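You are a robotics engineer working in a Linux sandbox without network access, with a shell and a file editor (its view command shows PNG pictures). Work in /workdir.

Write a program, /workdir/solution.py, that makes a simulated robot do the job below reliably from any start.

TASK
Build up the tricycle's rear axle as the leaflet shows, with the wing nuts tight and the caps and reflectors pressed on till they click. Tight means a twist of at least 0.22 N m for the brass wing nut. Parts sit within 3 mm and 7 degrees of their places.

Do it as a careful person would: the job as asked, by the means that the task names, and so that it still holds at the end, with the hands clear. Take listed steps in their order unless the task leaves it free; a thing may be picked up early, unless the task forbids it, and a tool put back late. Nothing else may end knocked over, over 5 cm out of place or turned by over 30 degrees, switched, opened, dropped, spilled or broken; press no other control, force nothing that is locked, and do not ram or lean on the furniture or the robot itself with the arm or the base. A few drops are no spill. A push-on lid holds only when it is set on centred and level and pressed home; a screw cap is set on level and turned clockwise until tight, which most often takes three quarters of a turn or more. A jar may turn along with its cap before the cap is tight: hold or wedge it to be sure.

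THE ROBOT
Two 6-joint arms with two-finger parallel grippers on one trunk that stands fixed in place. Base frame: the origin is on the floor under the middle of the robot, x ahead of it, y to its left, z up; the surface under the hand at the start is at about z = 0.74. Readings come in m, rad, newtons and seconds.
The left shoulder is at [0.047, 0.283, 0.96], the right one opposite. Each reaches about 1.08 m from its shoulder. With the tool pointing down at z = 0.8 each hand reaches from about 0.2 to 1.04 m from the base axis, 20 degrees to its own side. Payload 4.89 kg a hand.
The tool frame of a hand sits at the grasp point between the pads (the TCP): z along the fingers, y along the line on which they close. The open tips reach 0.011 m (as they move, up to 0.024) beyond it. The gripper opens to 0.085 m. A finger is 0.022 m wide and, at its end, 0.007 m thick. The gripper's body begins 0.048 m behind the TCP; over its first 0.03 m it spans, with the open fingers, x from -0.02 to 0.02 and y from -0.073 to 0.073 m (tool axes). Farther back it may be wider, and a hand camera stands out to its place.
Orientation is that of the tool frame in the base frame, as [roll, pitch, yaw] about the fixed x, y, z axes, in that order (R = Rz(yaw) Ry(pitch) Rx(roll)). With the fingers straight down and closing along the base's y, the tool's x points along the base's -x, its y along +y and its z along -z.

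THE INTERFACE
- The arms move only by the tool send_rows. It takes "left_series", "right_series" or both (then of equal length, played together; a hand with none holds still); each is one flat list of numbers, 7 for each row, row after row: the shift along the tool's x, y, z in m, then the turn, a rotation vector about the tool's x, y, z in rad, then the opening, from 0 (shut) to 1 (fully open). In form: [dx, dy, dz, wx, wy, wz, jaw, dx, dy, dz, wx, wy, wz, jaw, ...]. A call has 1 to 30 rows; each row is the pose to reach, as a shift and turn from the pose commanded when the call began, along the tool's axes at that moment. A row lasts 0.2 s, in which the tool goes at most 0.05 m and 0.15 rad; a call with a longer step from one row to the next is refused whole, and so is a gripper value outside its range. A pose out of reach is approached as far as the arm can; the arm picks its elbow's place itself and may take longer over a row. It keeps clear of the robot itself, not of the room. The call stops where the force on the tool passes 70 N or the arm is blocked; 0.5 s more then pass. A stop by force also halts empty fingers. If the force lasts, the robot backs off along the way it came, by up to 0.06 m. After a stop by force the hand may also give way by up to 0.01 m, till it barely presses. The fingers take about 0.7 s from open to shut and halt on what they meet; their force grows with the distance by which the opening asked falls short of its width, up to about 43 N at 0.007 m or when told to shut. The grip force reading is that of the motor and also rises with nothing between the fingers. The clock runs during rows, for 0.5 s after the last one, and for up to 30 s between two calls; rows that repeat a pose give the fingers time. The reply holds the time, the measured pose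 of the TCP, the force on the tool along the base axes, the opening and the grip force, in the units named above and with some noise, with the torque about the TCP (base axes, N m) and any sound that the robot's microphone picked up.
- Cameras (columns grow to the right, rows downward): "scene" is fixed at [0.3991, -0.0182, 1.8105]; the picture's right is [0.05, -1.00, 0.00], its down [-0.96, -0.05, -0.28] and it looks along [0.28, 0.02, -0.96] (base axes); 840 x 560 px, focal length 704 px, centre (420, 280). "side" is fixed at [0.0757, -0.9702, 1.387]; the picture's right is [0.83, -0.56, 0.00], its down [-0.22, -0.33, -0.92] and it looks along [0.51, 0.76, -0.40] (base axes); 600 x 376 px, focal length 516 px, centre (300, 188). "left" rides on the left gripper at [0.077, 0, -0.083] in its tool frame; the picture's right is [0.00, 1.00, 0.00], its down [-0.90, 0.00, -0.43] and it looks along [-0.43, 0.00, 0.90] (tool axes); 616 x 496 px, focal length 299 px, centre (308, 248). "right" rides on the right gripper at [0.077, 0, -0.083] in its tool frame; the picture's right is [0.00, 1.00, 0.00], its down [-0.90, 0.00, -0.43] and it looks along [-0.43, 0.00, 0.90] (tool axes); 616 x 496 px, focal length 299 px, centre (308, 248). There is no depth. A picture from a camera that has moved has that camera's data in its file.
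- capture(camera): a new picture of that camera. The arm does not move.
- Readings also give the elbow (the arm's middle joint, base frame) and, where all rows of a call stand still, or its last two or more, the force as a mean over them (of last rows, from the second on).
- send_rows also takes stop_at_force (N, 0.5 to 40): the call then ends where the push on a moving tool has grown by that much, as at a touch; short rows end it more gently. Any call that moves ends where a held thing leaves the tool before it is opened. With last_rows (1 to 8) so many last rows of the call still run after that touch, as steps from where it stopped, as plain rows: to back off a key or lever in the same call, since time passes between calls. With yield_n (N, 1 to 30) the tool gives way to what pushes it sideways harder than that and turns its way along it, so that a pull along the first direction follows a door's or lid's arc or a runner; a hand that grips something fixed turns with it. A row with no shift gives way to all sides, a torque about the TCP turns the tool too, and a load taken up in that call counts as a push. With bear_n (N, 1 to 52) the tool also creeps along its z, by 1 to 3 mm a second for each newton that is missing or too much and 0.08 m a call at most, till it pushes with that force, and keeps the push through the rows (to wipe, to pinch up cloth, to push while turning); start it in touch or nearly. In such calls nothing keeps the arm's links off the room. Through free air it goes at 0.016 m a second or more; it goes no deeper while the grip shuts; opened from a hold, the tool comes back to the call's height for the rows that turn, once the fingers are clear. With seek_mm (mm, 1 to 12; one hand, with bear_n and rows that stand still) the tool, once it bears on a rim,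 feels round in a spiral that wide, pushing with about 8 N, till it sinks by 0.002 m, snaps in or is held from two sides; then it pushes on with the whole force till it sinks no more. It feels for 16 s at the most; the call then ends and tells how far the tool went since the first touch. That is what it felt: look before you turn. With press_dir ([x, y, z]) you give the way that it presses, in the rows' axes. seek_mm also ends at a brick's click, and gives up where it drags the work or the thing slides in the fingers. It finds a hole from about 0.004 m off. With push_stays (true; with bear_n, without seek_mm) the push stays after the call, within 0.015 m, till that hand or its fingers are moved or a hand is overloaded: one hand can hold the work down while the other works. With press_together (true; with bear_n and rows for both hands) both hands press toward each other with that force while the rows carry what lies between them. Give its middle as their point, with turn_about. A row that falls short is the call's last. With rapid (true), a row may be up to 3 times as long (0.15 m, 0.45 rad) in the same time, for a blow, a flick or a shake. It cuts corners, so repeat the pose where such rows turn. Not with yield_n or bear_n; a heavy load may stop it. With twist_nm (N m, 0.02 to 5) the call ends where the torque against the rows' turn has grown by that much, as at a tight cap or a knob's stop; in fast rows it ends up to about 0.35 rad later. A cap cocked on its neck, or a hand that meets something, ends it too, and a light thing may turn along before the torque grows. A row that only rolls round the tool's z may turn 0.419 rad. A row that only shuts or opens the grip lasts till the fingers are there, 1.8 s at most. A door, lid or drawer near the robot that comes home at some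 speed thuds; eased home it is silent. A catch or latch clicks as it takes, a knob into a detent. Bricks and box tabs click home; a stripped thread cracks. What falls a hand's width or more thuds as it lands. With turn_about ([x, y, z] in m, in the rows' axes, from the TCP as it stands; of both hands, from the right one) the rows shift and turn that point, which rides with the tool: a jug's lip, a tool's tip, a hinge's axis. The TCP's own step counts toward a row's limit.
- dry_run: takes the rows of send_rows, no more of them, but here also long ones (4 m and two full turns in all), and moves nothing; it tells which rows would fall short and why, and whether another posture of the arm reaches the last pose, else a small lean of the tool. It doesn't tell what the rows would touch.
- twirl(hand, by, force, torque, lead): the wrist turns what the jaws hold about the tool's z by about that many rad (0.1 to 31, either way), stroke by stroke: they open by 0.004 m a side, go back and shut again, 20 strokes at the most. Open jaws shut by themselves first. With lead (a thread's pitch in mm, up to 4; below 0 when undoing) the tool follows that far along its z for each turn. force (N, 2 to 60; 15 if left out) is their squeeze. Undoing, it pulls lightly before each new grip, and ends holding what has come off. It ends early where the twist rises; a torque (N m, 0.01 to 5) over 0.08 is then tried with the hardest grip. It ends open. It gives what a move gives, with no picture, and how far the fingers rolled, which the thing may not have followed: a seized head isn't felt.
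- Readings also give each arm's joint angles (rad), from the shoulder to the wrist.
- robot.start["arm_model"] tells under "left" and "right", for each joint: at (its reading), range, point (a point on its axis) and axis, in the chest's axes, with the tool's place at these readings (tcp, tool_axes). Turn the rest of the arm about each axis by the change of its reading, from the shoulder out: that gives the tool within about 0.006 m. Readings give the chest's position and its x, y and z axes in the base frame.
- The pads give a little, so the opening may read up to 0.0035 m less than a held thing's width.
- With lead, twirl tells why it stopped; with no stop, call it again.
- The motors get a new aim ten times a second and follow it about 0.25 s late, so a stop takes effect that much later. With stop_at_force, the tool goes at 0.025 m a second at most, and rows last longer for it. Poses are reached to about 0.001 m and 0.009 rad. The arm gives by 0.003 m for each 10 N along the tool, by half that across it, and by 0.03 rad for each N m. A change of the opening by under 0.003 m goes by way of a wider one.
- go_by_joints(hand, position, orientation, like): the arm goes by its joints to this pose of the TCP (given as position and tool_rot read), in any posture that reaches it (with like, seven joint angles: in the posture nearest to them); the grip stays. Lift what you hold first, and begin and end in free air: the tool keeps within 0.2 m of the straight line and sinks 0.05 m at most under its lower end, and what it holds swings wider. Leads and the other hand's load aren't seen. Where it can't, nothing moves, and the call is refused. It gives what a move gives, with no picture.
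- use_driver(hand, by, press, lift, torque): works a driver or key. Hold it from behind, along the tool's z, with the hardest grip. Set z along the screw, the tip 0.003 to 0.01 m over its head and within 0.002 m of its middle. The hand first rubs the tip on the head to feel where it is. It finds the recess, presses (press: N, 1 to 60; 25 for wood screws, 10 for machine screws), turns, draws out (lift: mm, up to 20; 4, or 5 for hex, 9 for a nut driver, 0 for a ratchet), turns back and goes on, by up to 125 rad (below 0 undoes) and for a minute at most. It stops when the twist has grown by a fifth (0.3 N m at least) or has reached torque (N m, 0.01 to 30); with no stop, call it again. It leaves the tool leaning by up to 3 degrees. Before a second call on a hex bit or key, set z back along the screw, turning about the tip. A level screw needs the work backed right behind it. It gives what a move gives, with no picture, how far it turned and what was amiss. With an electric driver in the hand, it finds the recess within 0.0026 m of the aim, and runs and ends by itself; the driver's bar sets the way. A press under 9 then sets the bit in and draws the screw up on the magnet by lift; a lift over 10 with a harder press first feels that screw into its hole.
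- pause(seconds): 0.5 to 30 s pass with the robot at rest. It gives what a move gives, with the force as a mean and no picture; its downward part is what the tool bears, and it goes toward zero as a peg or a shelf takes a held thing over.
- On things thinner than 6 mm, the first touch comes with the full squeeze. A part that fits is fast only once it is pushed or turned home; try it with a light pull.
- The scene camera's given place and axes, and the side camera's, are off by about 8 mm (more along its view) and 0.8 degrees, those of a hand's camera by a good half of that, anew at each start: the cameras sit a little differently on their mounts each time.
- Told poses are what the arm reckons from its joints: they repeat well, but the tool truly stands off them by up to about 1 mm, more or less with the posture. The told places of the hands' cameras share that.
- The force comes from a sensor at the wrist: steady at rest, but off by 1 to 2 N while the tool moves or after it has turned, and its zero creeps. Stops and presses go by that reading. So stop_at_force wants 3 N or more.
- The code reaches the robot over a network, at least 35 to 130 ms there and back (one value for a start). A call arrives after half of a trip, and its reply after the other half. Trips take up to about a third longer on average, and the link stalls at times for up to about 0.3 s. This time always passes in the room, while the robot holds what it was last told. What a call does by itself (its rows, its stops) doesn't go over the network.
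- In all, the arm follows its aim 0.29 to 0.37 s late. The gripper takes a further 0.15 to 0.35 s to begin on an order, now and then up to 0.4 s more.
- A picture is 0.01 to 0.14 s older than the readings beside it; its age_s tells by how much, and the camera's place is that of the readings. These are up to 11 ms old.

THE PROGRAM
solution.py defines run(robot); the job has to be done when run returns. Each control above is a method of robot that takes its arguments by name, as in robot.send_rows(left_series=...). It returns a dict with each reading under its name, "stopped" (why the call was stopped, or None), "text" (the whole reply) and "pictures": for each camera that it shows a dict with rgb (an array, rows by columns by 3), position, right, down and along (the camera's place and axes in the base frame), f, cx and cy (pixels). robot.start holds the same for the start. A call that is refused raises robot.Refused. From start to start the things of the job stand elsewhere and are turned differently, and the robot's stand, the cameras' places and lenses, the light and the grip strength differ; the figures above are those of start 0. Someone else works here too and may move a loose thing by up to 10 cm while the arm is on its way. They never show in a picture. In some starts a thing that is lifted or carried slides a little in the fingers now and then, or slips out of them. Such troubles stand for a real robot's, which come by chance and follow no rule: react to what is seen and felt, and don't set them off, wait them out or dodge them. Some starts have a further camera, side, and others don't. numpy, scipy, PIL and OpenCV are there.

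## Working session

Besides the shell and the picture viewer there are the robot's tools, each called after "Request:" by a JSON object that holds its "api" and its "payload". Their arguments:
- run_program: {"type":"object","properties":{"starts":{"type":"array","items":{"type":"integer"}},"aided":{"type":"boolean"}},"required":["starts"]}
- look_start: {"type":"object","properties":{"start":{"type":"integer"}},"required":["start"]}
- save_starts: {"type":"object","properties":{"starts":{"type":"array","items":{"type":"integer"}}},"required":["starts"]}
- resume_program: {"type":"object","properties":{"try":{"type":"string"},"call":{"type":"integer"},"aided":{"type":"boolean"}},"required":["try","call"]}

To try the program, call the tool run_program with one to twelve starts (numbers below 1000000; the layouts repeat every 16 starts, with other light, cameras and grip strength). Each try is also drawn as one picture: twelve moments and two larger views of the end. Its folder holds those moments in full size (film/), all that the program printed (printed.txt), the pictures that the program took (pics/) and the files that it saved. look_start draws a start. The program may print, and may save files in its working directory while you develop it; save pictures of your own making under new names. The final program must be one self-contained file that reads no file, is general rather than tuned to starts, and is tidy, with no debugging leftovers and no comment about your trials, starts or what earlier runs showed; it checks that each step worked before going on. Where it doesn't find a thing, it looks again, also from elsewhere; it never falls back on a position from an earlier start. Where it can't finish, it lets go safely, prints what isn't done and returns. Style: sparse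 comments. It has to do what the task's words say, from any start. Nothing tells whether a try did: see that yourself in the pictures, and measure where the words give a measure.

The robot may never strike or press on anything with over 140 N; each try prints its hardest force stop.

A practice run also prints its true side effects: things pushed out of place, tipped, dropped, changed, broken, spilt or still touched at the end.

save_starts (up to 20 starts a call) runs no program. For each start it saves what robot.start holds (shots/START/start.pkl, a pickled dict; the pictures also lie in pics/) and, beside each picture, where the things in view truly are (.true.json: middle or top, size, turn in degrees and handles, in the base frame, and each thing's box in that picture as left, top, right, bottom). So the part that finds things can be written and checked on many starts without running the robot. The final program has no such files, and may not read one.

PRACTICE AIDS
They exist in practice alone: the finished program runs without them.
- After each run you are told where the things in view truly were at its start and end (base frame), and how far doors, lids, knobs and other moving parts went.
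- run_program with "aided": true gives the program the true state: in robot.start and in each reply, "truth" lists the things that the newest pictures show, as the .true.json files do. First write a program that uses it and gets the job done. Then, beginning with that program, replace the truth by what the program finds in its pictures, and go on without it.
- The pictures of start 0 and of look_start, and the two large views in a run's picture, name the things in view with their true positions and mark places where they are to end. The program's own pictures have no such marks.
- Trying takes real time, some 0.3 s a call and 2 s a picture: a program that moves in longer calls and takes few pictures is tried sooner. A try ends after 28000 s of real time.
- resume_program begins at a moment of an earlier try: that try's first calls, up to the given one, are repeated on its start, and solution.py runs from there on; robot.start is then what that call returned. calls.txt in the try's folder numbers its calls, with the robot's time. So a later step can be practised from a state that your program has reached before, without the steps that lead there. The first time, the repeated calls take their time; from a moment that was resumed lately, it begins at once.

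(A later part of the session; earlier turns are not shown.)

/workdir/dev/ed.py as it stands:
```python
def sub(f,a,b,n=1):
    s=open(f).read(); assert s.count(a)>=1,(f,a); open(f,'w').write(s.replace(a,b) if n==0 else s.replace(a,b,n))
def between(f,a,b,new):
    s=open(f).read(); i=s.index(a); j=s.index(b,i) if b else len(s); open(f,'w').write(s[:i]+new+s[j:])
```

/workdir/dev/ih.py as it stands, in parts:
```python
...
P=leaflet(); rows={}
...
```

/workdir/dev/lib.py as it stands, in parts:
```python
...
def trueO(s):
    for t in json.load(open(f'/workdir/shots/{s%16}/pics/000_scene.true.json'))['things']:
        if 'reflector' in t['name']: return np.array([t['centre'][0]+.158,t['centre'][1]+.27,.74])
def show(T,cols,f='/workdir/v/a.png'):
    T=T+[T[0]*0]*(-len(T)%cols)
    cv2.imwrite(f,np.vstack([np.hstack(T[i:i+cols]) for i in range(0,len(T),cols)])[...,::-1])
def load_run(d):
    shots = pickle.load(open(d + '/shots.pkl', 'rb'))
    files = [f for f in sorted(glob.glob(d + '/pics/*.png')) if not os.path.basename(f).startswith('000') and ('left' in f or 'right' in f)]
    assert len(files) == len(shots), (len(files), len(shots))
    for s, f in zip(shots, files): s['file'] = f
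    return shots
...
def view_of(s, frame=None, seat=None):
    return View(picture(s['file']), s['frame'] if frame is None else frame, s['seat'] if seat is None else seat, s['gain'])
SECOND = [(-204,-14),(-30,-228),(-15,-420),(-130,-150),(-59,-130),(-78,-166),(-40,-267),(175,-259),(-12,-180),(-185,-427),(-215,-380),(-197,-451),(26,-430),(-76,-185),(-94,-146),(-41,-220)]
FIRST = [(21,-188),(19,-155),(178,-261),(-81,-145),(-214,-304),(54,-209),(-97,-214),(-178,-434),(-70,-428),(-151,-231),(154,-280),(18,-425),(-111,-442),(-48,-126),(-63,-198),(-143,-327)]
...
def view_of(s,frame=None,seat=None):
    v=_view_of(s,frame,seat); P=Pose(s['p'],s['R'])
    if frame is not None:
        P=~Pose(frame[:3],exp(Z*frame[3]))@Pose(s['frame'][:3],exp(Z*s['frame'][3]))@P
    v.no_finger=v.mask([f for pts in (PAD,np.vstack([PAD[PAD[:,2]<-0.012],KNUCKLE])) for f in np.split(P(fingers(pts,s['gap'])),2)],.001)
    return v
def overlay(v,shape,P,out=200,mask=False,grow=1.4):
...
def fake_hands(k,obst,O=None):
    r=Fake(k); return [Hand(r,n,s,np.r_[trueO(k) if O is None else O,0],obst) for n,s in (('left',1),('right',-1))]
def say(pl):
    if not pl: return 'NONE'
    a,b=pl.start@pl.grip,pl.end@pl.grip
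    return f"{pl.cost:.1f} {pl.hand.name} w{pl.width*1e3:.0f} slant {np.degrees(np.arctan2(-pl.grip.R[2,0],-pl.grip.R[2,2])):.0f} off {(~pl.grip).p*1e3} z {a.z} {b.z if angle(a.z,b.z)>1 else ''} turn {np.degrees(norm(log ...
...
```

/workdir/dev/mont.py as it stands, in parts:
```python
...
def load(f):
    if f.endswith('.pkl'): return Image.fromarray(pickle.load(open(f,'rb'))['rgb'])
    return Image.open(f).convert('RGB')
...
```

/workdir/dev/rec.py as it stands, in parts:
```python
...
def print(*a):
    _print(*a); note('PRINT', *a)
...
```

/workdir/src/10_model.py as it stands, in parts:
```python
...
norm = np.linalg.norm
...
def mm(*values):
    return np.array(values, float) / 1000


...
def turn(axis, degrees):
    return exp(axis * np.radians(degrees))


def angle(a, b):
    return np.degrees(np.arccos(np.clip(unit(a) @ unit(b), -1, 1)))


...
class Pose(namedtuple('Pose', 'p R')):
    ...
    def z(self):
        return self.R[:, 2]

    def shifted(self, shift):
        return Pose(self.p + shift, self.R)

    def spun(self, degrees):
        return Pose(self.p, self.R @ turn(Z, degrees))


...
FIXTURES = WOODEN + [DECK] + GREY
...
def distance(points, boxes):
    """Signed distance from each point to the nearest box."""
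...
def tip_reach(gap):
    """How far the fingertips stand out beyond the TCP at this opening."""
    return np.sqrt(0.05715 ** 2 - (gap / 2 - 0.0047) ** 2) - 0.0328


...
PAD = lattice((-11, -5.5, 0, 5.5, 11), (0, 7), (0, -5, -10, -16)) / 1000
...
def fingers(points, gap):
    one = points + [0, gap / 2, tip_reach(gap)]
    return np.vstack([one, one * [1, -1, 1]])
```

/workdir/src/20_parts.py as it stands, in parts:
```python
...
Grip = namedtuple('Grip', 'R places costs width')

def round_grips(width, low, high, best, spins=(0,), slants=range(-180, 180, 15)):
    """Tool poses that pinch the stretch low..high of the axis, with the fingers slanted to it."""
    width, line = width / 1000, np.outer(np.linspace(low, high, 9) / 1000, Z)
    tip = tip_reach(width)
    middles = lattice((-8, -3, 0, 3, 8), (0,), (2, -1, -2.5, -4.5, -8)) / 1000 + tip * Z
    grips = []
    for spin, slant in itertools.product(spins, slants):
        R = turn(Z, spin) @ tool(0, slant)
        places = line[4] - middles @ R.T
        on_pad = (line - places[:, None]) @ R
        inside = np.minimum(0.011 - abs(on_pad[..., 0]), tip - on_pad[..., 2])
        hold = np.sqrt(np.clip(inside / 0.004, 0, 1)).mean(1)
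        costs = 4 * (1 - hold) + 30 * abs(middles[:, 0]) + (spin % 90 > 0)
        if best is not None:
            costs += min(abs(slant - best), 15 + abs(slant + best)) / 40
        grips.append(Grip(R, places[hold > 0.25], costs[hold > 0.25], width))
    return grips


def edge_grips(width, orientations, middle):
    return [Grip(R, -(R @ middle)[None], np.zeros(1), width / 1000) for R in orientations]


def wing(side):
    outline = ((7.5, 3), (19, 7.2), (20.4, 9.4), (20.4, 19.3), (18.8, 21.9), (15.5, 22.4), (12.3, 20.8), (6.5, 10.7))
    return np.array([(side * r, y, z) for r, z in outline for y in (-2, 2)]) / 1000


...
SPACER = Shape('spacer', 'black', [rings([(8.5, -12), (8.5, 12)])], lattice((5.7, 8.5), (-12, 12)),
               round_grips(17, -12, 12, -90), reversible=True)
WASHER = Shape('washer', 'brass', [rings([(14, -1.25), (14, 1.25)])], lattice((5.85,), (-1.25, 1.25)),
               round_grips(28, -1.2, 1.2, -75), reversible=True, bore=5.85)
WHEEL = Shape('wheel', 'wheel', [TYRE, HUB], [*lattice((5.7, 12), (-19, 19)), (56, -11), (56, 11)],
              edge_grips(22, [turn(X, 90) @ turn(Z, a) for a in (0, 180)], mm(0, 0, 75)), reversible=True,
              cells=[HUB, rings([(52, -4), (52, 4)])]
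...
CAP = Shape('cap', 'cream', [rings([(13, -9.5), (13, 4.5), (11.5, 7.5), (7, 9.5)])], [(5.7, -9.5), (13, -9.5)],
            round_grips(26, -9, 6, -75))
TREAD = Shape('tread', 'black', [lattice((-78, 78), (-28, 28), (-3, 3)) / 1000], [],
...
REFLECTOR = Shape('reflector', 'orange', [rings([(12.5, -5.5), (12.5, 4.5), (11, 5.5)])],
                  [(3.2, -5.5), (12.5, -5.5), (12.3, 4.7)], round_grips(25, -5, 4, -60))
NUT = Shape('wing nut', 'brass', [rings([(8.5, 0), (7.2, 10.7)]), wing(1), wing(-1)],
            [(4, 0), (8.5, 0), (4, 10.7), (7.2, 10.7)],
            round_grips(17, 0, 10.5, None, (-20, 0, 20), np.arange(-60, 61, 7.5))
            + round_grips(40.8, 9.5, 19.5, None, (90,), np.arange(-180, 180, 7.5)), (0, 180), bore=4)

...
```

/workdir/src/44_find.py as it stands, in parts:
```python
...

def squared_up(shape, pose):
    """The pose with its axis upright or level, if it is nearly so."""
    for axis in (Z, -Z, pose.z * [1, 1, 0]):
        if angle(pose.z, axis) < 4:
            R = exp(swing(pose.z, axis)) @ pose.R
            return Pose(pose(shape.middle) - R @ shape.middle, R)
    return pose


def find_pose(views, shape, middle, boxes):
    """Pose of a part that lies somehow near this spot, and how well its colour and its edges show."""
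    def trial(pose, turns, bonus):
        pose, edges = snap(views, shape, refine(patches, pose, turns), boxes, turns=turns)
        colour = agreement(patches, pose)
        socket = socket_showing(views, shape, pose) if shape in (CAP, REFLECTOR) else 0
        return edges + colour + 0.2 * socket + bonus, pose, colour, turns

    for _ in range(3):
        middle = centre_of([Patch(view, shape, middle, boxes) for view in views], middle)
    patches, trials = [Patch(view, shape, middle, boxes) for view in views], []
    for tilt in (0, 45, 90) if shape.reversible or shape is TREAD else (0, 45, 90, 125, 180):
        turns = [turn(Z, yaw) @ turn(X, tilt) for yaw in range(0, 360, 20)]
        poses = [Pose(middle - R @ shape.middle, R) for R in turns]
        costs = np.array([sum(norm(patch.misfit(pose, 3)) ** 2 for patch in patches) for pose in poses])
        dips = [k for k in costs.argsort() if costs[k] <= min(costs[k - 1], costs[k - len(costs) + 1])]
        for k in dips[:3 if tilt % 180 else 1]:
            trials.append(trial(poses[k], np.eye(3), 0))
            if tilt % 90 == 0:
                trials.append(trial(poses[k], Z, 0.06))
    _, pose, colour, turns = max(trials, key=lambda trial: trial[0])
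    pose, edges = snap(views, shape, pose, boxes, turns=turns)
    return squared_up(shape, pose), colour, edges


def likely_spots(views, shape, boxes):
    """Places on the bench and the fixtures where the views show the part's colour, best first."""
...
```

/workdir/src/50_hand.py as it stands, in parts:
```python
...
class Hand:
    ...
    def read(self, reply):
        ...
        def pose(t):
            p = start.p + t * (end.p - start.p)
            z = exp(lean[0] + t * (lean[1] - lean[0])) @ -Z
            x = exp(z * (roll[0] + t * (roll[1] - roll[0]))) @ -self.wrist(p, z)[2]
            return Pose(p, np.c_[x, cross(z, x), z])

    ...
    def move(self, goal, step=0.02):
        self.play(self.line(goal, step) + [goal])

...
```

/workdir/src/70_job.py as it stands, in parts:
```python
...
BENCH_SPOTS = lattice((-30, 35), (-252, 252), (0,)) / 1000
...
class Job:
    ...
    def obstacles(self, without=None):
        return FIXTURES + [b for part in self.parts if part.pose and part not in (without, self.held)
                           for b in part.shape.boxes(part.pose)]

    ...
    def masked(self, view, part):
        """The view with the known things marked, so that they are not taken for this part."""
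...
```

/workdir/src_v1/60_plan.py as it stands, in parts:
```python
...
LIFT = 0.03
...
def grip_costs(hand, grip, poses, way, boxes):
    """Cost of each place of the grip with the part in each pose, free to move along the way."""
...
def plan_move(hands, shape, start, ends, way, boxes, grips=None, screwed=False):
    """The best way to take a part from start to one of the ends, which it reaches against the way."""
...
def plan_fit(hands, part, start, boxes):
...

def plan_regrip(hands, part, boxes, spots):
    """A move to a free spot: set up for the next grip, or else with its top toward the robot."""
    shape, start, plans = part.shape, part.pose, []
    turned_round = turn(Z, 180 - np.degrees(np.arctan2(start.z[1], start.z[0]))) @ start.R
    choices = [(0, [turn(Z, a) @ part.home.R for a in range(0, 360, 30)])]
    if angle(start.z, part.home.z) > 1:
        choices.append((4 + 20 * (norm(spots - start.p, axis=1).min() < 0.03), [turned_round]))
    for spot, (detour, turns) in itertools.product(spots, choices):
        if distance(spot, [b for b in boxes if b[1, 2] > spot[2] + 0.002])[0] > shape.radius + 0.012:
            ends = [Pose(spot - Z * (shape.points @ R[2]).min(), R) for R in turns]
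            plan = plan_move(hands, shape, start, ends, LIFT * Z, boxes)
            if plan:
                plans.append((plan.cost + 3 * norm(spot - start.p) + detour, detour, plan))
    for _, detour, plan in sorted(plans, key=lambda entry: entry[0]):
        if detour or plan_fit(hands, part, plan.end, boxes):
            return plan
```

View /workdir/v/a.png

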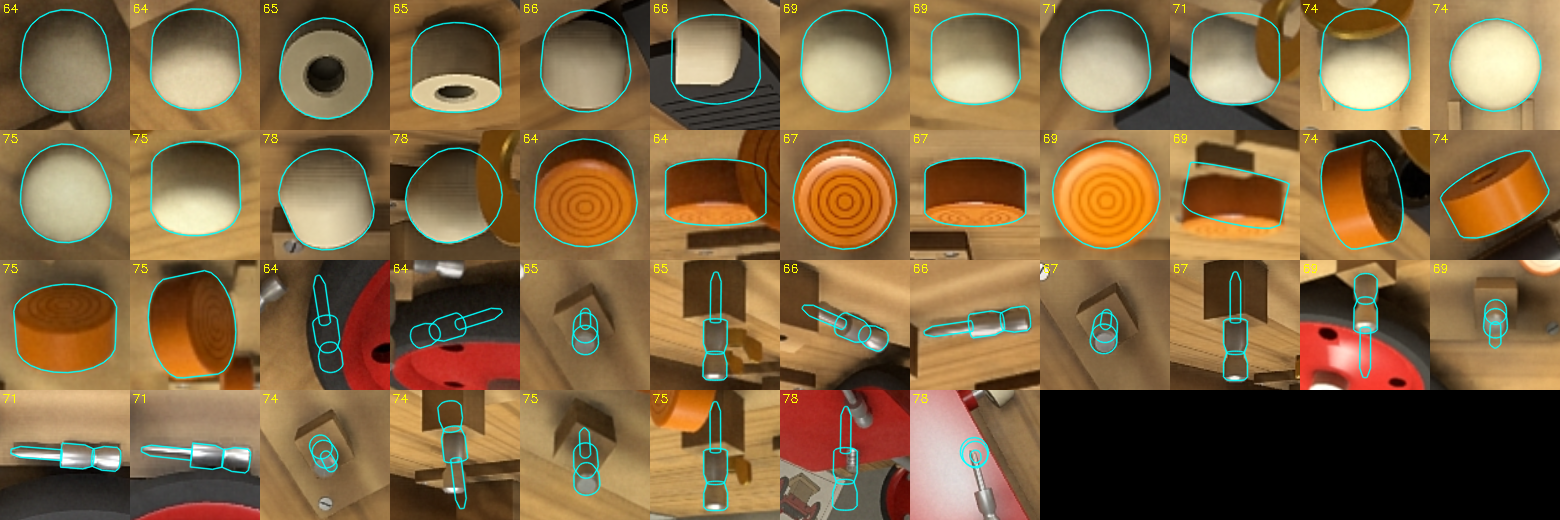

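```bash
cd /workdir && cat dev/n3.py dev/p4.py dev/ih.py dev/s1.py; ls v/*.pkl; grep -n "tighten" runs/015_start61/trace.txt | cut -c1-190 | head -30
```

```text
exec(open('/workdir/dev/lib.py').read())
boxes=FIXTURES+[b for p in leaflet() if p.pose for b in p.shape.boxes(p.pose)]
T=[]
for d in sorted(glob.glob('runs/010_*')+glob.glob('runs/012_*')):
    st=int(d.split('start')[1]); S=load_run(d); last={s['hand']:s for s in S}
    R=[s for s in S if s['hand']=='right']
    V=[view_of(dict(s,gain=R[-1]['gain']),R[-1]['frame'],R[-1]['seat']) for s in R if s['who'][0]=='calibrate' or s['tag']=='survey']
    t=time.time(); sp=likely_spots(V,NUT,boxes)
    print(st,f'{time.time()-t:.1f}s',FIRST[st%16],SECOND[st%16],*[f'{a:.2f}{(p*1e3).round().astype(int)}' for a,p in sp[:5]])
    tr=[t for t in json.load(open(f'/workdir/shots/{st%16}/pics/000_scene.true.json'))['things'] if 'nut' in t['name']]
    for i in (0,1):
        V=[view_of(s) for s in S if s['tag']==f'nut{i}']; g=mm(*(FIRST,SECOND)[i][st%16],12)
        g=min([p for _,p in sp if norm(p-g)<.06] or [g],key=lambda p:norm(p-g))
        t=time.time(); P,a=find_pose(V,NUT,g,boxes)
        print(f'    {time.time()-t:.1f}s agr {a:.2f} mid',P(NUT.middle)*1e3,f'low {P(NUT.points)[:,2].min()*1e3:.1f} tilt {angle(P.z,Z):.0f} yaw {np.degrees(np.arctan2(P.R[1,0],P.R[0,0]))%180:.0f}',*([(np.array(tr[0]['centre'])-trueO(st))*1e3,tr[0]['tilt'],round(tr[0]['yaw']%180)] if i==0 and tr else []))
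        T+=[overlay(v,NUT,P,128) for v in V]
show(T,12)
exec(open('/workdir/dev/lib.py').read())
def nut(mid,tilt,yaw):
    R=turn(Z,yaw)@turn(X,tilt); P=Pose(mm(*mid)-R@NUT.middle,R); return P.shifted(-Z*distance(P(NUT.points),FIXTURES).min())
C=[(0,(21,-188,11),0,147),(0,(-204,-14,11),0,52),(3,(-81,-145,11),0,74),(3,(-30,-150,11),0,90),(2,(178,-261,11),0,31),(4,(-214,-304,7),120,103),(4,(-214,-304,7),120,283),(9,(-151,-231,10),83,-3),(9,(-151,-231,10),83,177),(13,(-48,-126,11),0,81),(1,(19,-155,11),0,0),(15,(-143,-327,19),0,85),(11,(18,-425,11),0,120)]
for k,mid,tilt,yaw in C:
    parts=leaflet(); H=fake_hands(k,None); N=parts[14]; N.pose=nut(mid,tilt,yaw)
    bx=lambda:FIXTURES+[b for q in parts if q.pose and q is not N for b in q.shape.boxes(q.pose)]
    for p in parts[:4]: p.pose=p.home
    now=bx()
    for p in parts[:13]: p.pose=p.home
    t=time.time(); print(k,mid,tilt,yaw,end=' ')
    pl=plan_fit(H,N,N.pose,bx())
    if not pl:
        print('regrip',end=' '); pl=plan_regrip(H,N,bx(),BENCH_SPOTS+[mm(-8,0,124)])
    if not pl:
        print('early',end=' '); pl=plan_regrip(H,N,now,BENCH_SPOTS)
    print(f'{time.time()-t:.0f}s',say(pl),pl and pl.end.p*1e3, pl and round(angle(pl.end.z,Z)))
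exec(open('/workdir/dev/lib.py').read())
# in-hand truth vs expectation
KEY={'spacer':'spacer','washer':'washer','wheel':'wheel','linch pin':'pin','cap':'cap','tread':'tread','wing nut':'nut','reflector':'reflector'}
P=leaflet(); rows={}
for d in sorted(glob.glob('runs/'+sys.argv[1]+'_*')):
    k=int(d.split('start')[1]); O=trueO(k); S=pickle.load(open(d+'/shots.pkl','rb'))
    for s in S:
        if s['who'][1:3]==['sight','fit'] and s['expect'] is not None:
            part=P[s['part']]; e=Pose(*s['expect'])(part.shape.middle)
            home=norm(e-part.home(part.shape.middle))<.004
            if home!=(len(sys.argv)>2): continue
            c=[t for t in s['truth'] if KEY[part.shape.name] in t['name']]
            if not c: continue
            t=min(c,key=lambda t:norm(t['centre']-O-e)); dd=(t['centre']-O-e)*1e3
            if norm(dd)<30: rows.setdefault(s['part'],[]).append(f"{k}:{dd[0]:.0f},{dd[1]:.0f},{dd[2]:.0f}/{(t['yaw']+45)%90-45:.0f},{(t['tilt']+45)%90-45}".replace('-0','0'))
for i in sorted(rows): print(P[i].name, ' '.join(rows[i]))
exec(open('/workdir/dev/lib.py').read())
# edge snap on the routine sights of a batch
P=leaflet(); R={}
for d in sorted(glob.glob('runs/015_*')):
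    for s in load_run(d):
        if s['who'][1]!='sight': continue
        part=P[s['part']]; e=Pose(*s['expect']); v=view_of(s); H=Pose(s['p'],s['R'])
        kind='store' if s['who'][2]!='fit' else 'home' if norm(e.p-part.home.p)<.004 else 'hand'
        bx=FIXTURES+[b for j,q in enumerate(s['poses']) if q and j!=s['part'] for b in P[j].shape.boxes(Pose(*q))]
        if kind=='hand':
            p,sh=snap([v],part.shape,e,bx,H.R.T[[0,2]],()); dd=(p.p-e.p)@H.R
        else:
            p,sh=snap([v],part.shape,e,bx,(X,Y),()); dd=p.p-e.p
        off=snap([v],part.shape,e.shifted(-X*(.03+1.5*part.shape.radius)),bx,(X,Y),())[1]
        R.setdefault((kind,part.shape.name),[]).append(np.r_[dd*1e3,sh,off])
for k in sorted(R):
    a=np.array(R[k]); print(k,len(a),'mean',a[:,:3].mean(0).round(1),'sd',a[:,:3].std(0).round(1),'max',abs(a[:,:3]).max(0).round(1),'share',np.percentile(a[:,3],[0,50]),'false',np.percentile(a[:,4],[50,100]))
v/cal.pkl
v/colours.pkl
v/found.pkl
212: 609.2 right travel<tighten [ -5.3  55.9 185. ] F[-0.1 -0.6  0.1] T[ 9. -2. -1.] gap 51.9  
213: 611.0 right move<tighten [ -2.6  58.2 154.7] F[ 0.2 -0.2 -0.3] T[1. 3. 1.] gap 51.9  
214: 612.7 right set_opening<tighten [ -2.6  58.2 154.6] F[ 0.3 -0.4 -0.4] T[5. 4. 0.] gap 20.7  
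215: 613.6 right tighten<fit [ -2.6  58.2 154.5] F[-0.6  0.3  0.7] T[ -4. -10.   0.] gap 20.7  
216: 617.3 right tighten<fit [ -2.9  57.9 154.8] F[ 2.9 -4.1 -3.7] T[ 26.  65. -34.] gap 51.9  
217: 619.0 right set_opening<tighten [ -2.9  57.8 154.9] F[ 3.  -4.4 -3.3] T[ 30.  65. -33.] gap 20.7  
218: 620.5 right tighten<fit [ -2.5  57.7 154.9] F[-1.   1.2  1.2] T[ -9. -22.  11.] gap 21.3  stopped in row 5 (right hand): the torque grew by the amount asked; the commanded pose is now t
219: 621.5 right tighten<fit [ -2.6  57.7 154.8] F[-0.8  1.7  1. ] T[-13. -20.  12.] gap 21.3  
220: 622.4 right tighten<fit [ -2.6  57.7 154.8] F[-0.7  1.5  1.2] T[-10. -18.  12.] gap 21.3  
221: 623.4 right tighten<fit [ -2.6  57.7 154.8] F[-1.2  1.2  1. ] T[ -6. -26.  12.] gap 21.3  
222: 624.3 right tighten<fit [ -2.5  57.7 155. ] F[-0.8  1.4  1.4] T[-12. -23.  14.] gap 21.3  
223: 625.2 right tighten<fit [ -2.4  57.5 155. ] F[-1.   1.   1.3] T[ -9. -32.  18.] gap 21.3  
224: 626.2 right tighten<fit [ -2.3  57.5 155. ] F[-1.3  1.3  1.6] T[ -8. -30.  20.] gap 21.3  
225: 627.1 right tighten<fit [ -2.3  57.5 155. ] F[-1.5  1.9  1.2] T[-15. -32.  20.] gap 21.3  
226: 628.1 right tighten<fit [ -2.3  57.4 155. ] F[-1.5  2.   1.7] T[-15. -33.  21.] gap 21.3  
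227: 629.0 right tighten<fit [ -2.3  57.4 155. ] F[-1.5  2.5  1.6] T[-20. -33.  22.] gap 21.3  
228: 630.0 right tighten<fit [ -2.3  57.4 155. ] F[-1.6  2.2  1.8] T[-14. -34.  21.] gap 21.3  
229: 630.9 right tighten<fit [ -2.3  57.4 154.9] F[-1.6  2.5  1.9] T[-18. -35.  22.] gap 21.3  
230: 631.9 right tighten<fit [ -2.3  57.4 154.9] F[-2.5  0.7  1.8] T[-24. -39.  23.] gap 21.3  
231: 632.8 right tighten<fit [ -2.3  57.4 154.9] F[-1.5  2.   1.8] T[-20. -38.  24.] gap 21.3  
232: 633.7 right tighten<fit [ -2.3  57.4 154.9] F[-1.6  2.6  2.3] T[-21. -36.  24.] gap 21.3  
233: 634.7 right tighten<fit [ -2.3  57.7 154.9] F[-2.5  2.1  1.6] T[-25. -45.  24.] gap 21.3  
234: 635.6 right tighten<fit [ -2.3  57.2 154.8] F[-2.5  1.7  2.6] T[-21. -47.  26.] gap 21.3  
235: 636.6 right tighten<fit [ -2.2  57.8 154.8] F[-2.2  0.3  1.8] T[-21. -47.  29.] gap 21.3  
236: 637.5 right tighten<fit [ -2.4  57.3 154.9] F[-2.9  1.7  2.4] T[-23. -53.  29.] gap 21.3  
237: 638.5 right tighten<fit [ -2.6  57.8 154.7] F[-2.6  2.2  2.2] T[-25. -46.  26.] gap 21.3  
238: 639.4 right tighten<fit [ -2.8  57.4 154.7] F[-2.4  2.4  2.5] T[-24. -47.  30.] gap 21.3  
239: 640.4 right tighten<fit [ -2.8  57.4 154.7] F[-2.7  3.2  2.8] T[-24. -55.  29.] gap 21.3  
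240: 641.3 right tighten<fit [ -2.8  57.4 154.7] F[-2.4  3.6  2.4] T[-24. -52.  30.] gap 21.3  
241: 642.2 right tighten<fit [ -2.8  57.4 154.7] F[-2.6  3.5  2.6] T[-24. -56.  31.] gap 21.3  
```

```bash
cd /workdir && cat > dev/n3.py <<'EOF'
exec(open('/workdir/dev/lib.py').read())
T=[]; N={}
for d in sorted(glob.glob('runs/010_*')+glob.glob('runs/012_*')):
    st=int(d.split('start')[1]); S=load_run(d); J=Job(None); boxes=J.obstacles(); nut=J.parts[13]
    R=[s for s in S if s['hand']=='right']
    V=[J.masked(view_of(dict(s,gain=R[-1]['gain']),R[-1]['frame'],R[-1]['seat']),nut) for s in R if s['who'][0]=='calibrate' or s['tag']=='survey']
    t=time.time(); sp=likely_spots(V,NUT,boxes)
    print(st,f'{time.time()-t:.1f}s',FIRST[st%16],SECOND[st%16],*[f'{a:.2f}{(p*1e3).round().astype(int)}' for a,p in sp[:4]])
    tr=[t for t in json.load(open(f'/workdir/shots/{st%16}/pics/000_scene.true.json'))['things'] if 'nut' in t['name']]
    for i in (0,1):
        V=[J.masked(view_of(s),nut) for s in S if s['tag']==f'nut{i}']; g=mm(*(FIRST,SECOND)[i][st%16],12)
        g=min([p for _,p in sp if norm(p-g)<.06] or [g],key=lambda p:norm(p-g))
        t=time.time(); P,a,e=find_pose(V,NUT,g,boxes); N[st%16,i]=tuple(P)
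        print(f'    {time.time()-t:.1f}s col {a:.2f} ed {e:.2f} mid',(P(NUT.middle)*1e3).round(1),f'low {P(NUT.points)[:,2].min()*1e3:.1f} tilt {angle(P.z,Z):.0f} x {angle(P.R[:,0],Z):.0f}',*([((np.array(tr[0]['centre'])-trueO(st))*1e3).round(1),tr[0]['tilt']] if i==0 and tr else []))
        if angle(P.z,Z)>1: T+=[overlay(v,NUT,P,128) for v in V]
pickle.dump(N,open('v/nuts.pkl','wb')); show(T,12)
EOF
python dev/n3.py; python dev/ih.py 015 | cut -c1-260
```

```text
16 0.5s (21, -188) (-204, -14) 0.76[-208  -24   12] 0.73[  12 -188   12]
    1.8s col 0.88 ed 0.79 mid [  20.6 -187.6   11. ] low -0.2 tilt 0 x 90 [  21. -188.   11.] 0
    2.4s col 0.89 ed 0.77 mid [-203.9  -13.7   10.8] low -0.4 tilt 0 x 90
19 0.4s (-81, -145) (-130, -150) 0.64[ -36 -152   12] 0.52[ -84 -152   12]
    2.1s col 0.87 ed 0.73 mid [ -81.5 -144.4   11. ] low -0.2 tilt 0 x 90 [ -81. -145.   11.] 0
    2.0s col 0.58 ed 0.33 mid [ -70.9 -144.3    3.8] low -7.4 tilt 0 x 90
18 0.4s (178, -261) (-15, -420) 0.60[ 164 -264   12] 0.59[  -4 -420   12]
    1.3s col 0.80 ed 0.78 mid [ 192.8 -259.7   -7.7] low -18.9 tilt 0 x 90 [ 178. -261.   11.] 0
    2.4s col 0.89 ed 0.78 mid [   0.3 -426.6   11.1] low -0.1 tilt 0 x 90
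20 0.5s (-214, -304) (-59, -130) 0.76[-208 -304   12] 0.61[ -60 -140   12] 0.12[-72 276  12]
    2.0s col 0.92 ed 0.74 mid [-213.7 -303.2    6.7] low -0.8 tilt 121 x 90 [-214. -304.    7.] 120
    1.9s col 0.90 ed 0.82 mid [ -58.1 -127.9   10.7] low -0.5 tilt 0 x 90
22 0.5s (-97, -214) (-40, -267) 0.74[ -96 -220   12] 0.69[ -36 -268   12]
    2.3s col 0.91 ed 0.63 mid [ -96.9 -213.3    6.7] low -0.9 tilt 121 x 90 [ -97. -214.    7.] 120
    2.3s col 0.92 ed 0.80 mid [ -31.7 -266.1   10.7] low -0.5 tilt 0 x 90
23 0.5s (-178, -434) (175, -259) 0.69[ 164 -256   12] 0.65[-176 -428   12] 0.15[ 76 -52  12]
    2.2s col 0.89 ed 0.80 mid [-177.8 -434.2   10.9] low -0.3 tilt 0 x 90 [-178. -434.   11.] 0
    1.5s col 0.87 ed 0.78 mid [ 175.2 -259.5   11.2] low 0.0 tilt 0 x 90
24 0.7s (-70, -428) (-12, -180) 0.69[ -76 -420   12] 0.66[ -24 -184   12]
    3.2s col 0.89 ed 0.71 mid [ -69.7 -427.1    7.6] low -0.9 tilt 90 x 109 [ -70. -428.    8.] 90
    2.2s col 0.39 ed 0.24 mid [ -25.5 -185.8   45.5] low 32.1 tilt 55 x 111
25 0.5s (-151, -231) (-185, -427) 0.76[-152 -228   12] 0.68[-184 -424   12] 0.14[-72 216  12]
    2.0s col 0.89 ed 0.72 mid [-150.9 -230.6   10.1] low 0.2 tilt 83 x 90 [-151. -231.   10.] 83
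    2.8s col 0.89 ed 0.77 mid [-179.9 -428.3   11. ] low -0.2 tilt 0 x 90
26 0.6s (154, -280) (-215, -380) 0.74[-212 -380   12] 0.56[ 140 -280   12]
    1.6s col 0.88 ed 0.85 mid [ 153.9 -280.4   11. ] low -0.2 tilt 0 x 90 [ 154. -280.   11.] 0
    2.1s col 0.90 ed 0.76 mid [-213.2 -376.2    7. ] low -0.5 tilt 120 x 89
27 0.6s (18, -425) (-197, -451) 0.73[-192 -452   12] 0.49[  12 -420   12]
    2.0s col 0.86 ed 0.68 mid [  18.  -424.3   11. ] low -0.2 tilt 0 x 90 [  18. -425.   11.] 0
    2.4s col 0.87 ed 0.68 mid [-194.  -457.1   11. ] low -0.2 tilt 0 x 90
28 0.5s (-111, -442) (26, -430) 0.68[-116 -436   12] 0.45[  32 -448   12]
    2.2s col 0.90 ed 0.68 mid [-111.5 -441.7    7.1] low -0.4 tilt 121 x 90 [-111. -442.    7.] 120
    1.8s col 0.90 ed 0.79 mid [  39.8 -451.6   10.8] low -0.4 tilt 0 x 90
29 0.5s (-48, -126) (-76, -185) 0.70[  -4 -156   12] 0.59[ -52 -132   12] 0.19[108 160 128] 0.19[80 12 12]
    1.5s col 0.84 ed 0.80 mid [ -48.3 -125.2   11.3] low 0.1 tilt 0 x 90 [ -48. -126.   11.] 0
    2.0s col 0.89 ed 0.83 mid [ -48.4 -124.9   11. ] low -0.2 tilt 0 x 90
30 0.4s (-63, -198) (-94, -146) 0.71[ -72 -196   12] 0.61[-100 -148   12] 0.16[ 72 -48  12] 0.15[-88 356  12]
    2.0s col 0.90 ed 0.73 mid [ -62.9 -196.9   10.5] low -0.7 tilt 0 x 90 [ -63. -198.   11.] 0
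    1.8s col 0.93 ed 0.70 mid [ -97.6 -143.4   10.6] low -0.6 tilt 0 x 90
31 0.5s (-143, -327) (-41, -220) 0.57[ -48 -220   12] 0.56[-140 -324   12]
    2.4s col 0.87 ed 0.77 mid [-142.8 -326.3   20. ] low 8.8 tilt 0 x 90 [-143. -327.   20.] 0
    2.6s col 0.86 ed 0.78 mid [ -41.  -215.4   11.1] low -0.1 tilt 0 x 90
right spacer 48:0,0,0/1,0 49:-1,0,-1/-1,0 50:-1,-1,0/3,1 52:0,0,0/-2,0 54:-1,0,0/0,0 55:-1,0,0/0,0 56:0,1,1/2,1 57:1,0,0/0,0 60:-1,-1,0/0,0 61:0,0,-1/-6,-2 63:-1,0,-1/0,0
left spacer 48:0,0,0/0,0 49:0,0,0/0,0 50:0,0,0/-1,0 52:0,-1,0/0,0 54:0,-1,0/1,0 55:0,0,0/0,0 56:1,0,1/5,1 57:0,0,0/1,0 60:0,-1,0/1,0 61:1,0,0/4,1 63:1,-1,0/4,1
left washer 48:0,0,0/-1,0 49:0,1,1/0,0 50:0,0,0/-1,0 52:0,0,1/0,0 54:0,0,1/-1,0 55:0,0,0/-1,0 56:1,0,0/-1,0 57:0,0,0/0,0 60:0,0,0/1,0 61:0,0,0/1,0 63:0,0,0/0,0
right washer 48:-1,0,0/0,0 49:0,0,1/-1,0 50:-1,0,1/0,0 52:0,0,0/0,0 54:0,0,0/0,0 55:-1,-1,0/0,0 56:-1,1,0/0,0 57:0,0,0/0,0 60:-1,-1,1/0,0 61:0,0,-1/0,0 63:0,-1,0/0,0
right wheel 48:0,0,0/0,0 49:0,1,0/2,0 50:0,0,0/-1,0 52:-1,-1,-1/2,0 54:0,0,0/2,0 55:0,0,0/3,0 56:0,-1,0/-3,0 57:0,-1,0/-1,0 60:0,0,0/-1,0 61:0,1,0/0,0 63:0,-1,-1/0,0
left wheel 48:1,-1,0/-1,0 49:0,0,0/-1,0 52:0,0,0/-3,0 54:0,1,0/-2,0 55:0,-1,0/0,0 56:0,0,0/-2,0 57:0,-1,0/-4,-1 60:1,-1,-1/-2,0 61:-1,-1,-1/3,0 63:3,-1,0/3,0
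left washer 48:0,-1,0/0,0 49:-1,0,1/-1,0 52:0,0,0/0,0 54:0,0,0/0,0 55:0,0,0/0,0 56:1,0,0/-1,0 60:0,-1,0/-1,0 61:0,-1,1/0,0
right washer 48:0,-1,0/0,0 49:-1,-1,0/0,0 52:-1,0,0/-1,0 54:-1,0,0/0,0 55:-1,0,1/0,0 56:0,0,0/1,0 60:0,-1,0/0,0 61:0,0,0/0,0
right linch pin 48:-1,0,1/0,1 49:-1,-1,0/0,0 52:0,0,1/0,0 54:-1,0,1/0,0 55:-1,0,0/0,0 56:0,0,0/0,0 60:-1,0,1/0,1 61:0,-1,1/-17,1
left linch pin 48:0,0,1/0,0 49:0,0,1/0,1 52:0,0,0/0,0 54:0,0,1/0,0 55:1,0,0/0,1 56:0,1,1/0,0 60:0,-1,1/0,0 61:0,0,0/0,1
left cap 48:0,0,1/-2,0 49:-1,0,0/1,0 52:0,-1,0/0,0 54:0,0,0/0,0 55:0,0,0/0,0 60:0,-1,0/1,0 61:0,0,0/0,0
right cap 48:-1,0,0/2,0 49:-1,0,0/-1,0 52:-1,0,0/0,0 54:-1,0,0/0,0 55:-1,0,0/0,0 60:-1,-1,1/0,0 61:-1,-1,1/0,0
left tread 48:0,0,0/0,0 49:-1,-1,1/0,0 52:0,0,1/0,1 54:0,1,0/0,0 55:0,-1,0/0,0 60:0,-1,0/0,0 61:-1,0,0/0,1
left wing nut 48:-1,0,0/30,1
right wing nut 49:0,0,1/-45,0 55:0,0,0/44,0 61:-1,0,0/-30,0
right reflector 48:0,0,1/0,0 49:0,0,0/0,0 55:0,-1,1/0,0 61:0,0,0/0,0
left reflector 48:0,0,1/0,0 49:0,0,1/0,0 55:0,-1,0/0,0 61:0,1,0/-1,2
```

View /workdir/v/a.png

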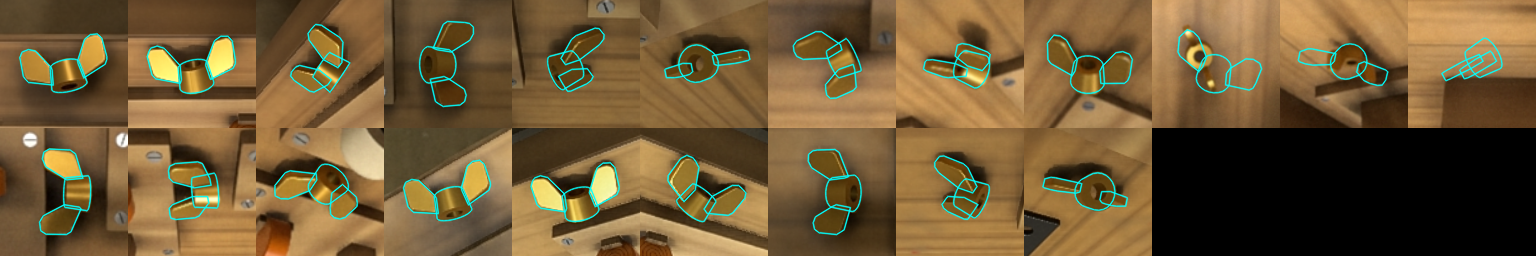

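```bash
cd /workdir && for d in runs/015_* runs/016_* runs/013_* runs/014_*; do grep -B2 -A1 -E "left the tool" $d/trace.txt 2>/dev/null | grep -B2 -A1 -E "(pick|fit|set_down) .*left the tool" | sed "s|^|${d##*/} |" | cut -c1-230; done | head -40; cat runs/016_start68/log.txt | tail -4 | cut -c1-200; tail -3 runs/016_start68/trace.txt | cut -c1-200
```

```text
015_start50  218.8 left set_opening<pick [ 49.9 348.9 154.5] F[-0.4  0.7  0.4] T[-3. -6.  0.] gap 22.0  
015_start50  221.1 left move<pick [ 49.5 348.9 184.2] F[ 0.1  0.1 -3.6] T[-1.  2.  0.] gap 22.0  
015_start50  223.1 left travel<fit [ 11.1 244.5 219.2] F[-0.3  0.1 -0.4] T[-1. -4.  0.] gap 0.0  stopped in row 7 (left hand): the held thing left the tool; the commanded pose is now the measured one
015_start50  224.8 left set_opening<recover [ 11.5 245.2 219.4] F[-0.1  0.3  0.2] T[-2. -1.  0.] gap 30.0  
015_start58   44.2 right set_opening<pick [-157.5  -43.3   39. ] F[-0.2  0.2  0.2] T[-2. -1.  0.] gap 16.4  
015_start58   46.6 right move<pick [-157.7  -43.2   68.8] F[-0.  -0.2 -0.6] T[ 3.  2. -1.] gap 16.4  
015_start58   48.6 right travel<fit [-122.   -79.3  160.6] F[0.4 0.2 0.1] T[-6.  7.  1.] gap 0.0  stopped in row 7 (right hand): the held thing left the tool; the commanded pose is now the measured one
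015_start58   50.3 right set_opening<recover [-123.9  -76.9  160.4] F[0.3 0.1 0.1] T[ 1.  3. -1.] gap 30.0  
015_start61  259.4 right set_opening<pick [   0.3 -164.5   27.4] F[ 0.2 -0.5  0.4] T[5. 4. 5.] gap 41.1  
015_start61  261.7 right move<pick [   0.4 -164.2   56.9] F[ 0.5 -0.2 -0.4] T[3. 5. 4.] gap 41.1  
015_start61  263.4 right travel<set_down [   1.3 -165.3  159.8] F[ 0.2 -0.3 -0.2] T[5. 1. 1.] gap 0.0  stopped in row 6 (right hand): the held thing left the tool; the commanded pose is now the measured one
015_start61  265.0 right set_opening<recover [   1.5 -164.6  159.8] F[ 0.2 -0.1  0.5] T[0. 6. 1.] gap 30.0  
  34.6 frame right [850.8 140.1 740.5  -0.1] [-0.6  0.5 -2.9 -3.9  3.8 -1.3]
  34.6 plan right spacer 3.7 left w17 off [-3.   0.  21.7] tilt 0>0 turn 0 to [ -3. -97. 100.]
  44.8 sight right spacer [-0.9  0.7  0. ] [-0.  -0.   4.2] 0.78
  49.7 gripped [ 0.7 -0.2  0. ] 0.0165 [-2.7 -0.4  0.4]
  48.1 left push<pick [-155.8  -43.2   38.9] F[ 0.5 -0.3 -0.1] T[5. 6. 1.] gap 25.5  
  49.7 left set_opening<pick [-156.3  -43.2   38.9] F[-2.7 -0.4  0.4] T[4. 2. 0.] gap 16.5  
  52.1 left move<pick [-156.5  -43.1   68.6] F[ 0.4 -0.1 -0.8] T[ 2.  4. -1.] gap 16.5  
```

```bash
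cd /workdir && cat > /tmp/e.py <<'EOF'
exec(open('dev/ed.py').read())
f='src/20_parts.py'
sub(f,'''spins=(0,), slants=range(-180, 180, 15)):''','''spins=(0,), slants=range(-180, 180, 15), floor=-99):''')
sub(f,'''        grips.append(Grip(R, places[hold > 0.25], costs[hold > 0.25], width))''','''        fine = (hold > 0.25) & (places[:, 2] + (fingers(PAD, width) @ R[2]).min() > floor / 1000)
        grips.append(Grip(R, places[fine], costs[fine], width))''')
between(f,'def edge_grips','def wing','''def flat_grips(width, *depths):
    """Tool poses that pinch the end faces, with the fingertips this far short of the axis."""
    middles = np.outer(mm(*depths) + tip_reach(width / 1000), Z)
    return [Grip(R, -middles @ R.T, 0.3 * np.arange(len(depths)), width / 1000)
            for R in (turn(X, 90), turn(X, 90) @ turn(Z, 180))]


''')
sub(f,'round_grips(17, -12, 12, -90),','round_grips(17, -12, 12, -90) + flat_grips(24, -7, -3, 0),')
sub(f,'round_grips(28, -1.2, 1.2, -75),','round_grips(28, -1.2, 1.2, -75) + flat_grips(2.5, -3, 3, 7),')
sub(f,'''edge_grips(22, [turn(X, 90) @ turn(Z, a) for a in (0, 180)], mm(0, 0, 75)), reversible=True,''','''flat_grips(22, 51) + round_grips(24, 10, 19, 0, slants=range(-45, 46, 15), floor=6), reversible=True,''')
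sub(f,'round_grips(26, -9, 6, -75))','round_grips(26, -9, 6, -75) + flat_grips(19, -8, -4))')
sub(f,'round_grips(25, -5, 4, -60))','round_grips(25, -5, 4, -60) + flat_grips(11, -4, 3))')
sub(f,'''            + round_grips(40.8, 9.5, 19.5, None, (90,), np.arange(-180, 180, 7.5)), (0, 180), bore=4)''','''            + round_grips(40.8, 9.5, 19.5, None, (75, 90, 105), np.arange(-180, 180, 7.5)), (0, 180), bore=4)''')
f='src/60_plan.py'
between(f,'def plan_regrip','','''def plan_regrip(hands, part, start, boxes, spots, detour=True):
    """A move that sets the part up for fitting, or else one after which there is such a move."""
    def resting(spot, turns):
        return [Pose(spot - R @ shape.middle * [1, 1, 0] - Z * (shape.points @ R[2]).min(), R) for R in turns]

    def moves(choices):
        plans = [(plan_move(hands, shape, start, ends, LIFT * Z, boxes), cost) for cost, ends in choices]
        return sorted((plan._replace(cost=plan.cost + cost + 3 * norm(plan.end.p - start.p))
                       for plan, cost in plans if plan), key=lambda plan: plan.cost)

    shape = part.shape
    free = [spot for spot in spots
            if distance(spot, [b for b in boxes if b[1, 2] > spot[2] + 0.002])[0] > shape.radius + 0.012]
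    if shape is NUT:
        choices = [(tip / 8, resting(spot, [turn(Z, a) @ turn(X, tip) for a in range(0, 360, 30)]))
                   for spot in free for tip in (0, 14, 28) if tip <= angle(start.z, Z)]
    else:
        choices = [(0, [Pose(part.store.p, turn(Z, a) @ part.store.R).spun(b) for a in (0, 180) for b in shape.spins])]
    for plan in moves(choices):
        if plan_fit(hands, part, squared_up(shape, plan.end, 30), boxes):
            return plan
    toward_robot = 180 - np.degrees(np.arctan2(start.z[1], start.z[0]))
    turns = [turn(Z, toward_robot + a) @ start.R for a in (0,)]
    for plan in moves([(0, resting(spot, turns)) for spot in free if detour]):
        if plan_fit(hands, part, plan.end, boxes) or plan_regrip(hands, part, plan.end, boxes, spots, False):
            return plan
''')
sub('src/44_find.py','def squared_up(shape, pose):','def squared_up(shape, pose, within):')
sub('src/44_find.py','angle(pose.z, axis) < 4:','angle(pose.z, axis) < within:')
sub('src/44_find.py','squared_up(shape, pose), colour','squared_up(shape, pose, 4), colour')
EOF
python /tmp/e.py; cat > dev/p4.py <<'EOF'
exec(open('/workdir/dev/lib.py').read())
N=pickle.load(open('v/nuts.pkl','rb'))
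for (k,i),P in N.items():
    P=Pose(*P)
    if angle(P.z,Z)<60: continue
    J=Job(None); H=fake_hands(k,J.obstacles); n=J.parts[13]; P=P.shifted(-Z*distance(P(NUT.points),FIXTURES).min())
    for step in range(3):
        t=time.time(); pl=plan_regrip(H,n,P,J.obstacles(),BENCH_SPOTS)
        print(k,(P.p*1e3).round(),P.z.round(1),f'{time.time()-t:.0f}s',say(pl),pl and (pl.end.p*1e3).round(), pl and round(angle(pl.end.z,Z)))
        if not pl or angle(pl.end.z,Z)<40: break
        P=pl.end
EOF
python dev/p4.py
```

```text
4 [-204. -301.   13.] [-0.8 -0.2 -0.5] 18s 8.5 right w41 slant -30 off [ 0.75 -0.   32.21] z [0.97 0.24 0.01] [ 0.43  0.25 -0.87] turn 172 spare 349 233 [ -30. -252.    0.] 0
6 [ -98. -223.   13.] [ 0.1  0.9 -0.5] 31s NONE None None
8 [ -75. -417.    8.] [ 0.5 -0.9 -0. ] 7s 7.6 right w41 slant -53 off [-8.5   0.   29.98] z [-0.32  0.52 -0.79] [ 0.56 -0.56 -0.61] turn 92 spare 149 245 [ -30. -252.    0.] 0
9 [-150. -220.    8.] [-0.1 -1.   0.1] 17s 7.8 right w41 slant -60 off [-4.56 -0.   24.9 ] z [ 0.03  0.39 -0.92] [ 0.53 -0.   -0.85] turn 105 spare 302 269 [ -35. -252.    4.] 28
10 [-204. -378.   13.] [-0.8  0.2 -0.5] 15s 8.5 right w41 slant -30 off [ 0.75 -0.   32.21] z [ 0.97 -0.23  0.  ] [-0.5   0.   -0.87] turn 121 spare 404 38 [ -30. -252.    0.] 0
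12 [-112. -432.   13.] [ 0.1 -0.9 -0.5] 25s NONE None None
```

```bash
cd /workdir && cat > dev/p5.py <<'EOF'
exec(open('/workdir/dev/lib.py').read())
J=Job(None); H=fake_hands(6,J.obstacles); h=H[1]; B=np.array(J.obstacles()); shape=NUT
def rest(spot,R): return Pose(spot - R @ shape.middle * [1, 1, 0] - Z * (shape.points @ R[2]).min(), R)
for name,Rs in (('lying',[turn(Z,-90)@turn(X,120)@turn(Z,a) for a in (0,180)]),*[(f'tip{t}',[turn(Z,a)@turn(X,t) for a in (90,-90)]) for t in (0,28)]):
    P=[rest(BENCH_SPOTS[0],R) for R in Rs]; print(name,P[0].z)
    for g in NUT.grips:
        if g.width>.03 and abs(g.R[0,1])>.999:
            c=grip_costs(h,g,P,LIFT*Z,B)+g.costs
            if np.isfinite(c).any(): print('  ',round(np.degrees(np.arctan2(g.R[1,2],-g.R[2,2]))),c.min(1).round(1),end=';')
    print()
EOF
python dev/p5.py
```

```text
lying [-0.87 -0.   -0.5 ]
   -150 [3.6 inf];   -142 [3.3 inf];   -135 [2.7 inf];   -128 [2.1 inf];   -120 [1.4 inf];   -112 [1.7 inf];   -105 [2.2 inf];   -98 [2.7 inf];   -90 [3.1 inf];
tip0 [0. 0. 1.]
   -30 [inf 1.1];   -23 [inf 0.6];   -15 [inf 0.9];   -7 [inf 0.7];   0 [inf 0.3];   7 [inf 0.2];   15 [inf 0.3];   23 [inf 0.5];   30 [inf 0.7];   38 [inf 2.2];
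tip28 [ 0.47 -0.    0.88]
   -60 [inf 1.2];   -53 [inf 0.5];   -45 [inf 0.8];   -38 [inf 0.4];   -30 [inf 0.4];   -23 [inf 0.1];   -15 [inf 0.1];   -7 [inf 0.3];   0 [inf 0.5];   7 [inf 1.6];   15 [inf 5.1];
```

```bash
cd /workdir && cat > /tmp/e.py <<'EOF'
exec(open('dev/ed.py').read())
f='src/60_plan.py'
between(f,'    toward_robot = 180','','''    best = None
    choices = [(0, resting(spot, [turn(Z, a) @ start.R])) for spot in free for a in range(0, 360, 45) if detour]
    for k, plan in enumerate(moves(choices)):
        if best and k > 7:
            break
        spot = min(free, key=lambda spot: norm(spot - plan.end.p))
        then = plan_fit(hands, part, plan.end, boxes) or plan_regrip(hands, part, plan.end, boxes, [spot], False)
        if then and (not best or plan.cost + then.cost < best.cost):
            best = plan._replace(cost=plan.cost + then.cost)
    return best
''')
EOF
python /tmp/e.py; sed -i 's/<60: continue/<60 or k not in (6,12): continue/' dev/p4.py; python dev/p4.py
```

```text
6 [ -98. -223.   13.] [ 0.1  0.9 -0.5] 61s NONE None None
12 [-112. -432.   13.] [ 0.1 -0.9 -0.5] 42s NONE None None
```

```bash
cd /workdir && cat > dev/p5.py <<'EOF'
exec(open('/workdir/dev/lib.py').read())
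N=pickle.load(open('v/nuts.pkl','rb'))
J=Job(None); H=fake_hands(6,J.obstacles); h=H[1]; B=np.array(J.obstacles()); shape=NUT
print(trueO(6),trueO(12))
def rest(spot,R): return Pose(spot - R @ shape.middle * [1, 1, 0] - Z * (shape.points @ R[2]).min(), R)
def tell(name,P):
    print(name,P[0].z)
    for g in NUT.grips:
        if g.width>.03 and abs(g.R[0,1])>.999:
            c=grip_costs(h,g,P,LIFT*Z,B)+g.costs
            if np.isfinite(c).any(): print('  ',round(np.degrees(np.arctan2(g.R[1,2],-g.R[2,2]))),c.min().round(1),end=';')
    print()
for k in (6,12):
    P=Pose(*N[k,0]);P=P.shifted(-Z*distance(P(NUT.points),FIXTURES).min()); print(P(NUT.points).min(0)*1e3,P(NUT.points).max(0)*1e3); tell(k,[P,P.spun(180)])
for a in range(0,360,45):
    P=rest(BENCH_SPOTS[0],turn(Z,a)@turn(X,120)); tell(a,[P,P.spun(180)])
for t in (0,14,28): tell(t,[rest(BENCH_SPOTS[0],turn(Z,a)@turn(X,t)) for a in range(0,360,30)])
EOF
python dev/p5.py
```

```text
[0.8  0.04 0.74] [0.8  0.04 0.74]
[-117.45 -227.25   -0.  ] [ -75.86 -201.26   20.64]
6 [ 0.08  0.85 -0.52]
   -158 3.6;   -150 3.4;   -142 3.2;   -135 2.6;   -128 2.0;   -120 1.5;   -112 1.7;   -105 2.3;   -98 2.8;   90 4.0;   98 2.8;   105 2.3;   112 1.7;   120 1.5;   128 2.0;   135 2.6;   142 3.2;   150 3.4;
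[-132.06 -453.39   -0.  ] [ -90.66 -427.78   20.57]
12 [ 0.05 -0.86 -0.51]
   -158 3.7;   -150 3.5;   -142 3.2;   -135 2.7;   -128 2.0;   -120 1.5;   -112 1.7;   -105 2.3;   -98 2.7;   -90 3.1;   -82 3.5;   82 3.5;   90 3.1;   98 2.7;   105 2.3;   112 1.7;   120 1.5;   128 2.0;   135 2.7;   142 3.2;   150 3.5;   158 3.7;
0 [ 0.   -0.87 -0.5 ]
   112 1.7;   120 1.8;   128 2.7;   135 3.2;   142 4.0;
45 [ 0.61 -0.61 -0.5 ]
   -128 2.0;   112 1.7;   120 1.4;   128 2.0;
90 [ 0.87 -0.   -0.5 ]
   90 3.2;   98 2.8;   105 2.2;   112 1.8;   120 1.4;   128 2.0;   135 2.7;   142 3.3;   150 3.5;
135 [ 0.61  0.61 -0.5 ]
   -128 2.0;   -120 1.4;   -112 1.7;   -105 2.2;   105 2.2;   112 1.7;   120 1.4;   128 2.0;
180 [ 0.    0.87 -0.5 ]
   -128 2.0;   -120 1.8;   -112 2.5;   -105 2.6;   112 2.4;
225 [-0.61  0.61 -0.5 ]
   -135 2.7;   -128 2.0;   -120 1.4;   68 5.3;   120 1.4;
270 [-0.87  0.   -0.5 ]
   -150 3.6;   -142 3.3;   -135 2.7;   -128 2.1;   -120 1.4;   -112 1.7;   -105 2.2;   -98 2.7;   -90 3.1;
315 [-0.61 -0.61 -0.5 ]
   -142 3.3;   -135 2.7;   -128 2.0;   -120 1.4;   -112 1.7;   112 1.7;   120 1.4;   128 2.0;   135 2.7;   142 3.3;
0 [0. 0. 1.]
   -45 2.3;   -38 0.9;   -30 0.7;   -23 0.5;   -15 0.3;   -7 0.2;   0 0.1;   7 0.2;   15 0.3;   23 0.5;   30 0.7;   38 0.9;   45 2.3;
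14 [ 0.   -0.24  0.97]
   -60 2.0;   -53 0.8;   -45 0.6;   -38 0.4;   -30 0.2;   -23 0.1;   -15 0.1;   -7 0.1;   0 0.2;   7 0.4;   15 0.6;   23 0.8;   30 1.6;
28 [ 0.   -0.47  0.88]
   -75 2.2;   -68 0.8;   -60 0.6;   -53 0.4;   -45 0.2;   -38 0.1;   -30 0.0;   -23 0.1;   -15 0.1;   -7 0.3;   0 0.5;   7 0.8;   15 1.1;
```

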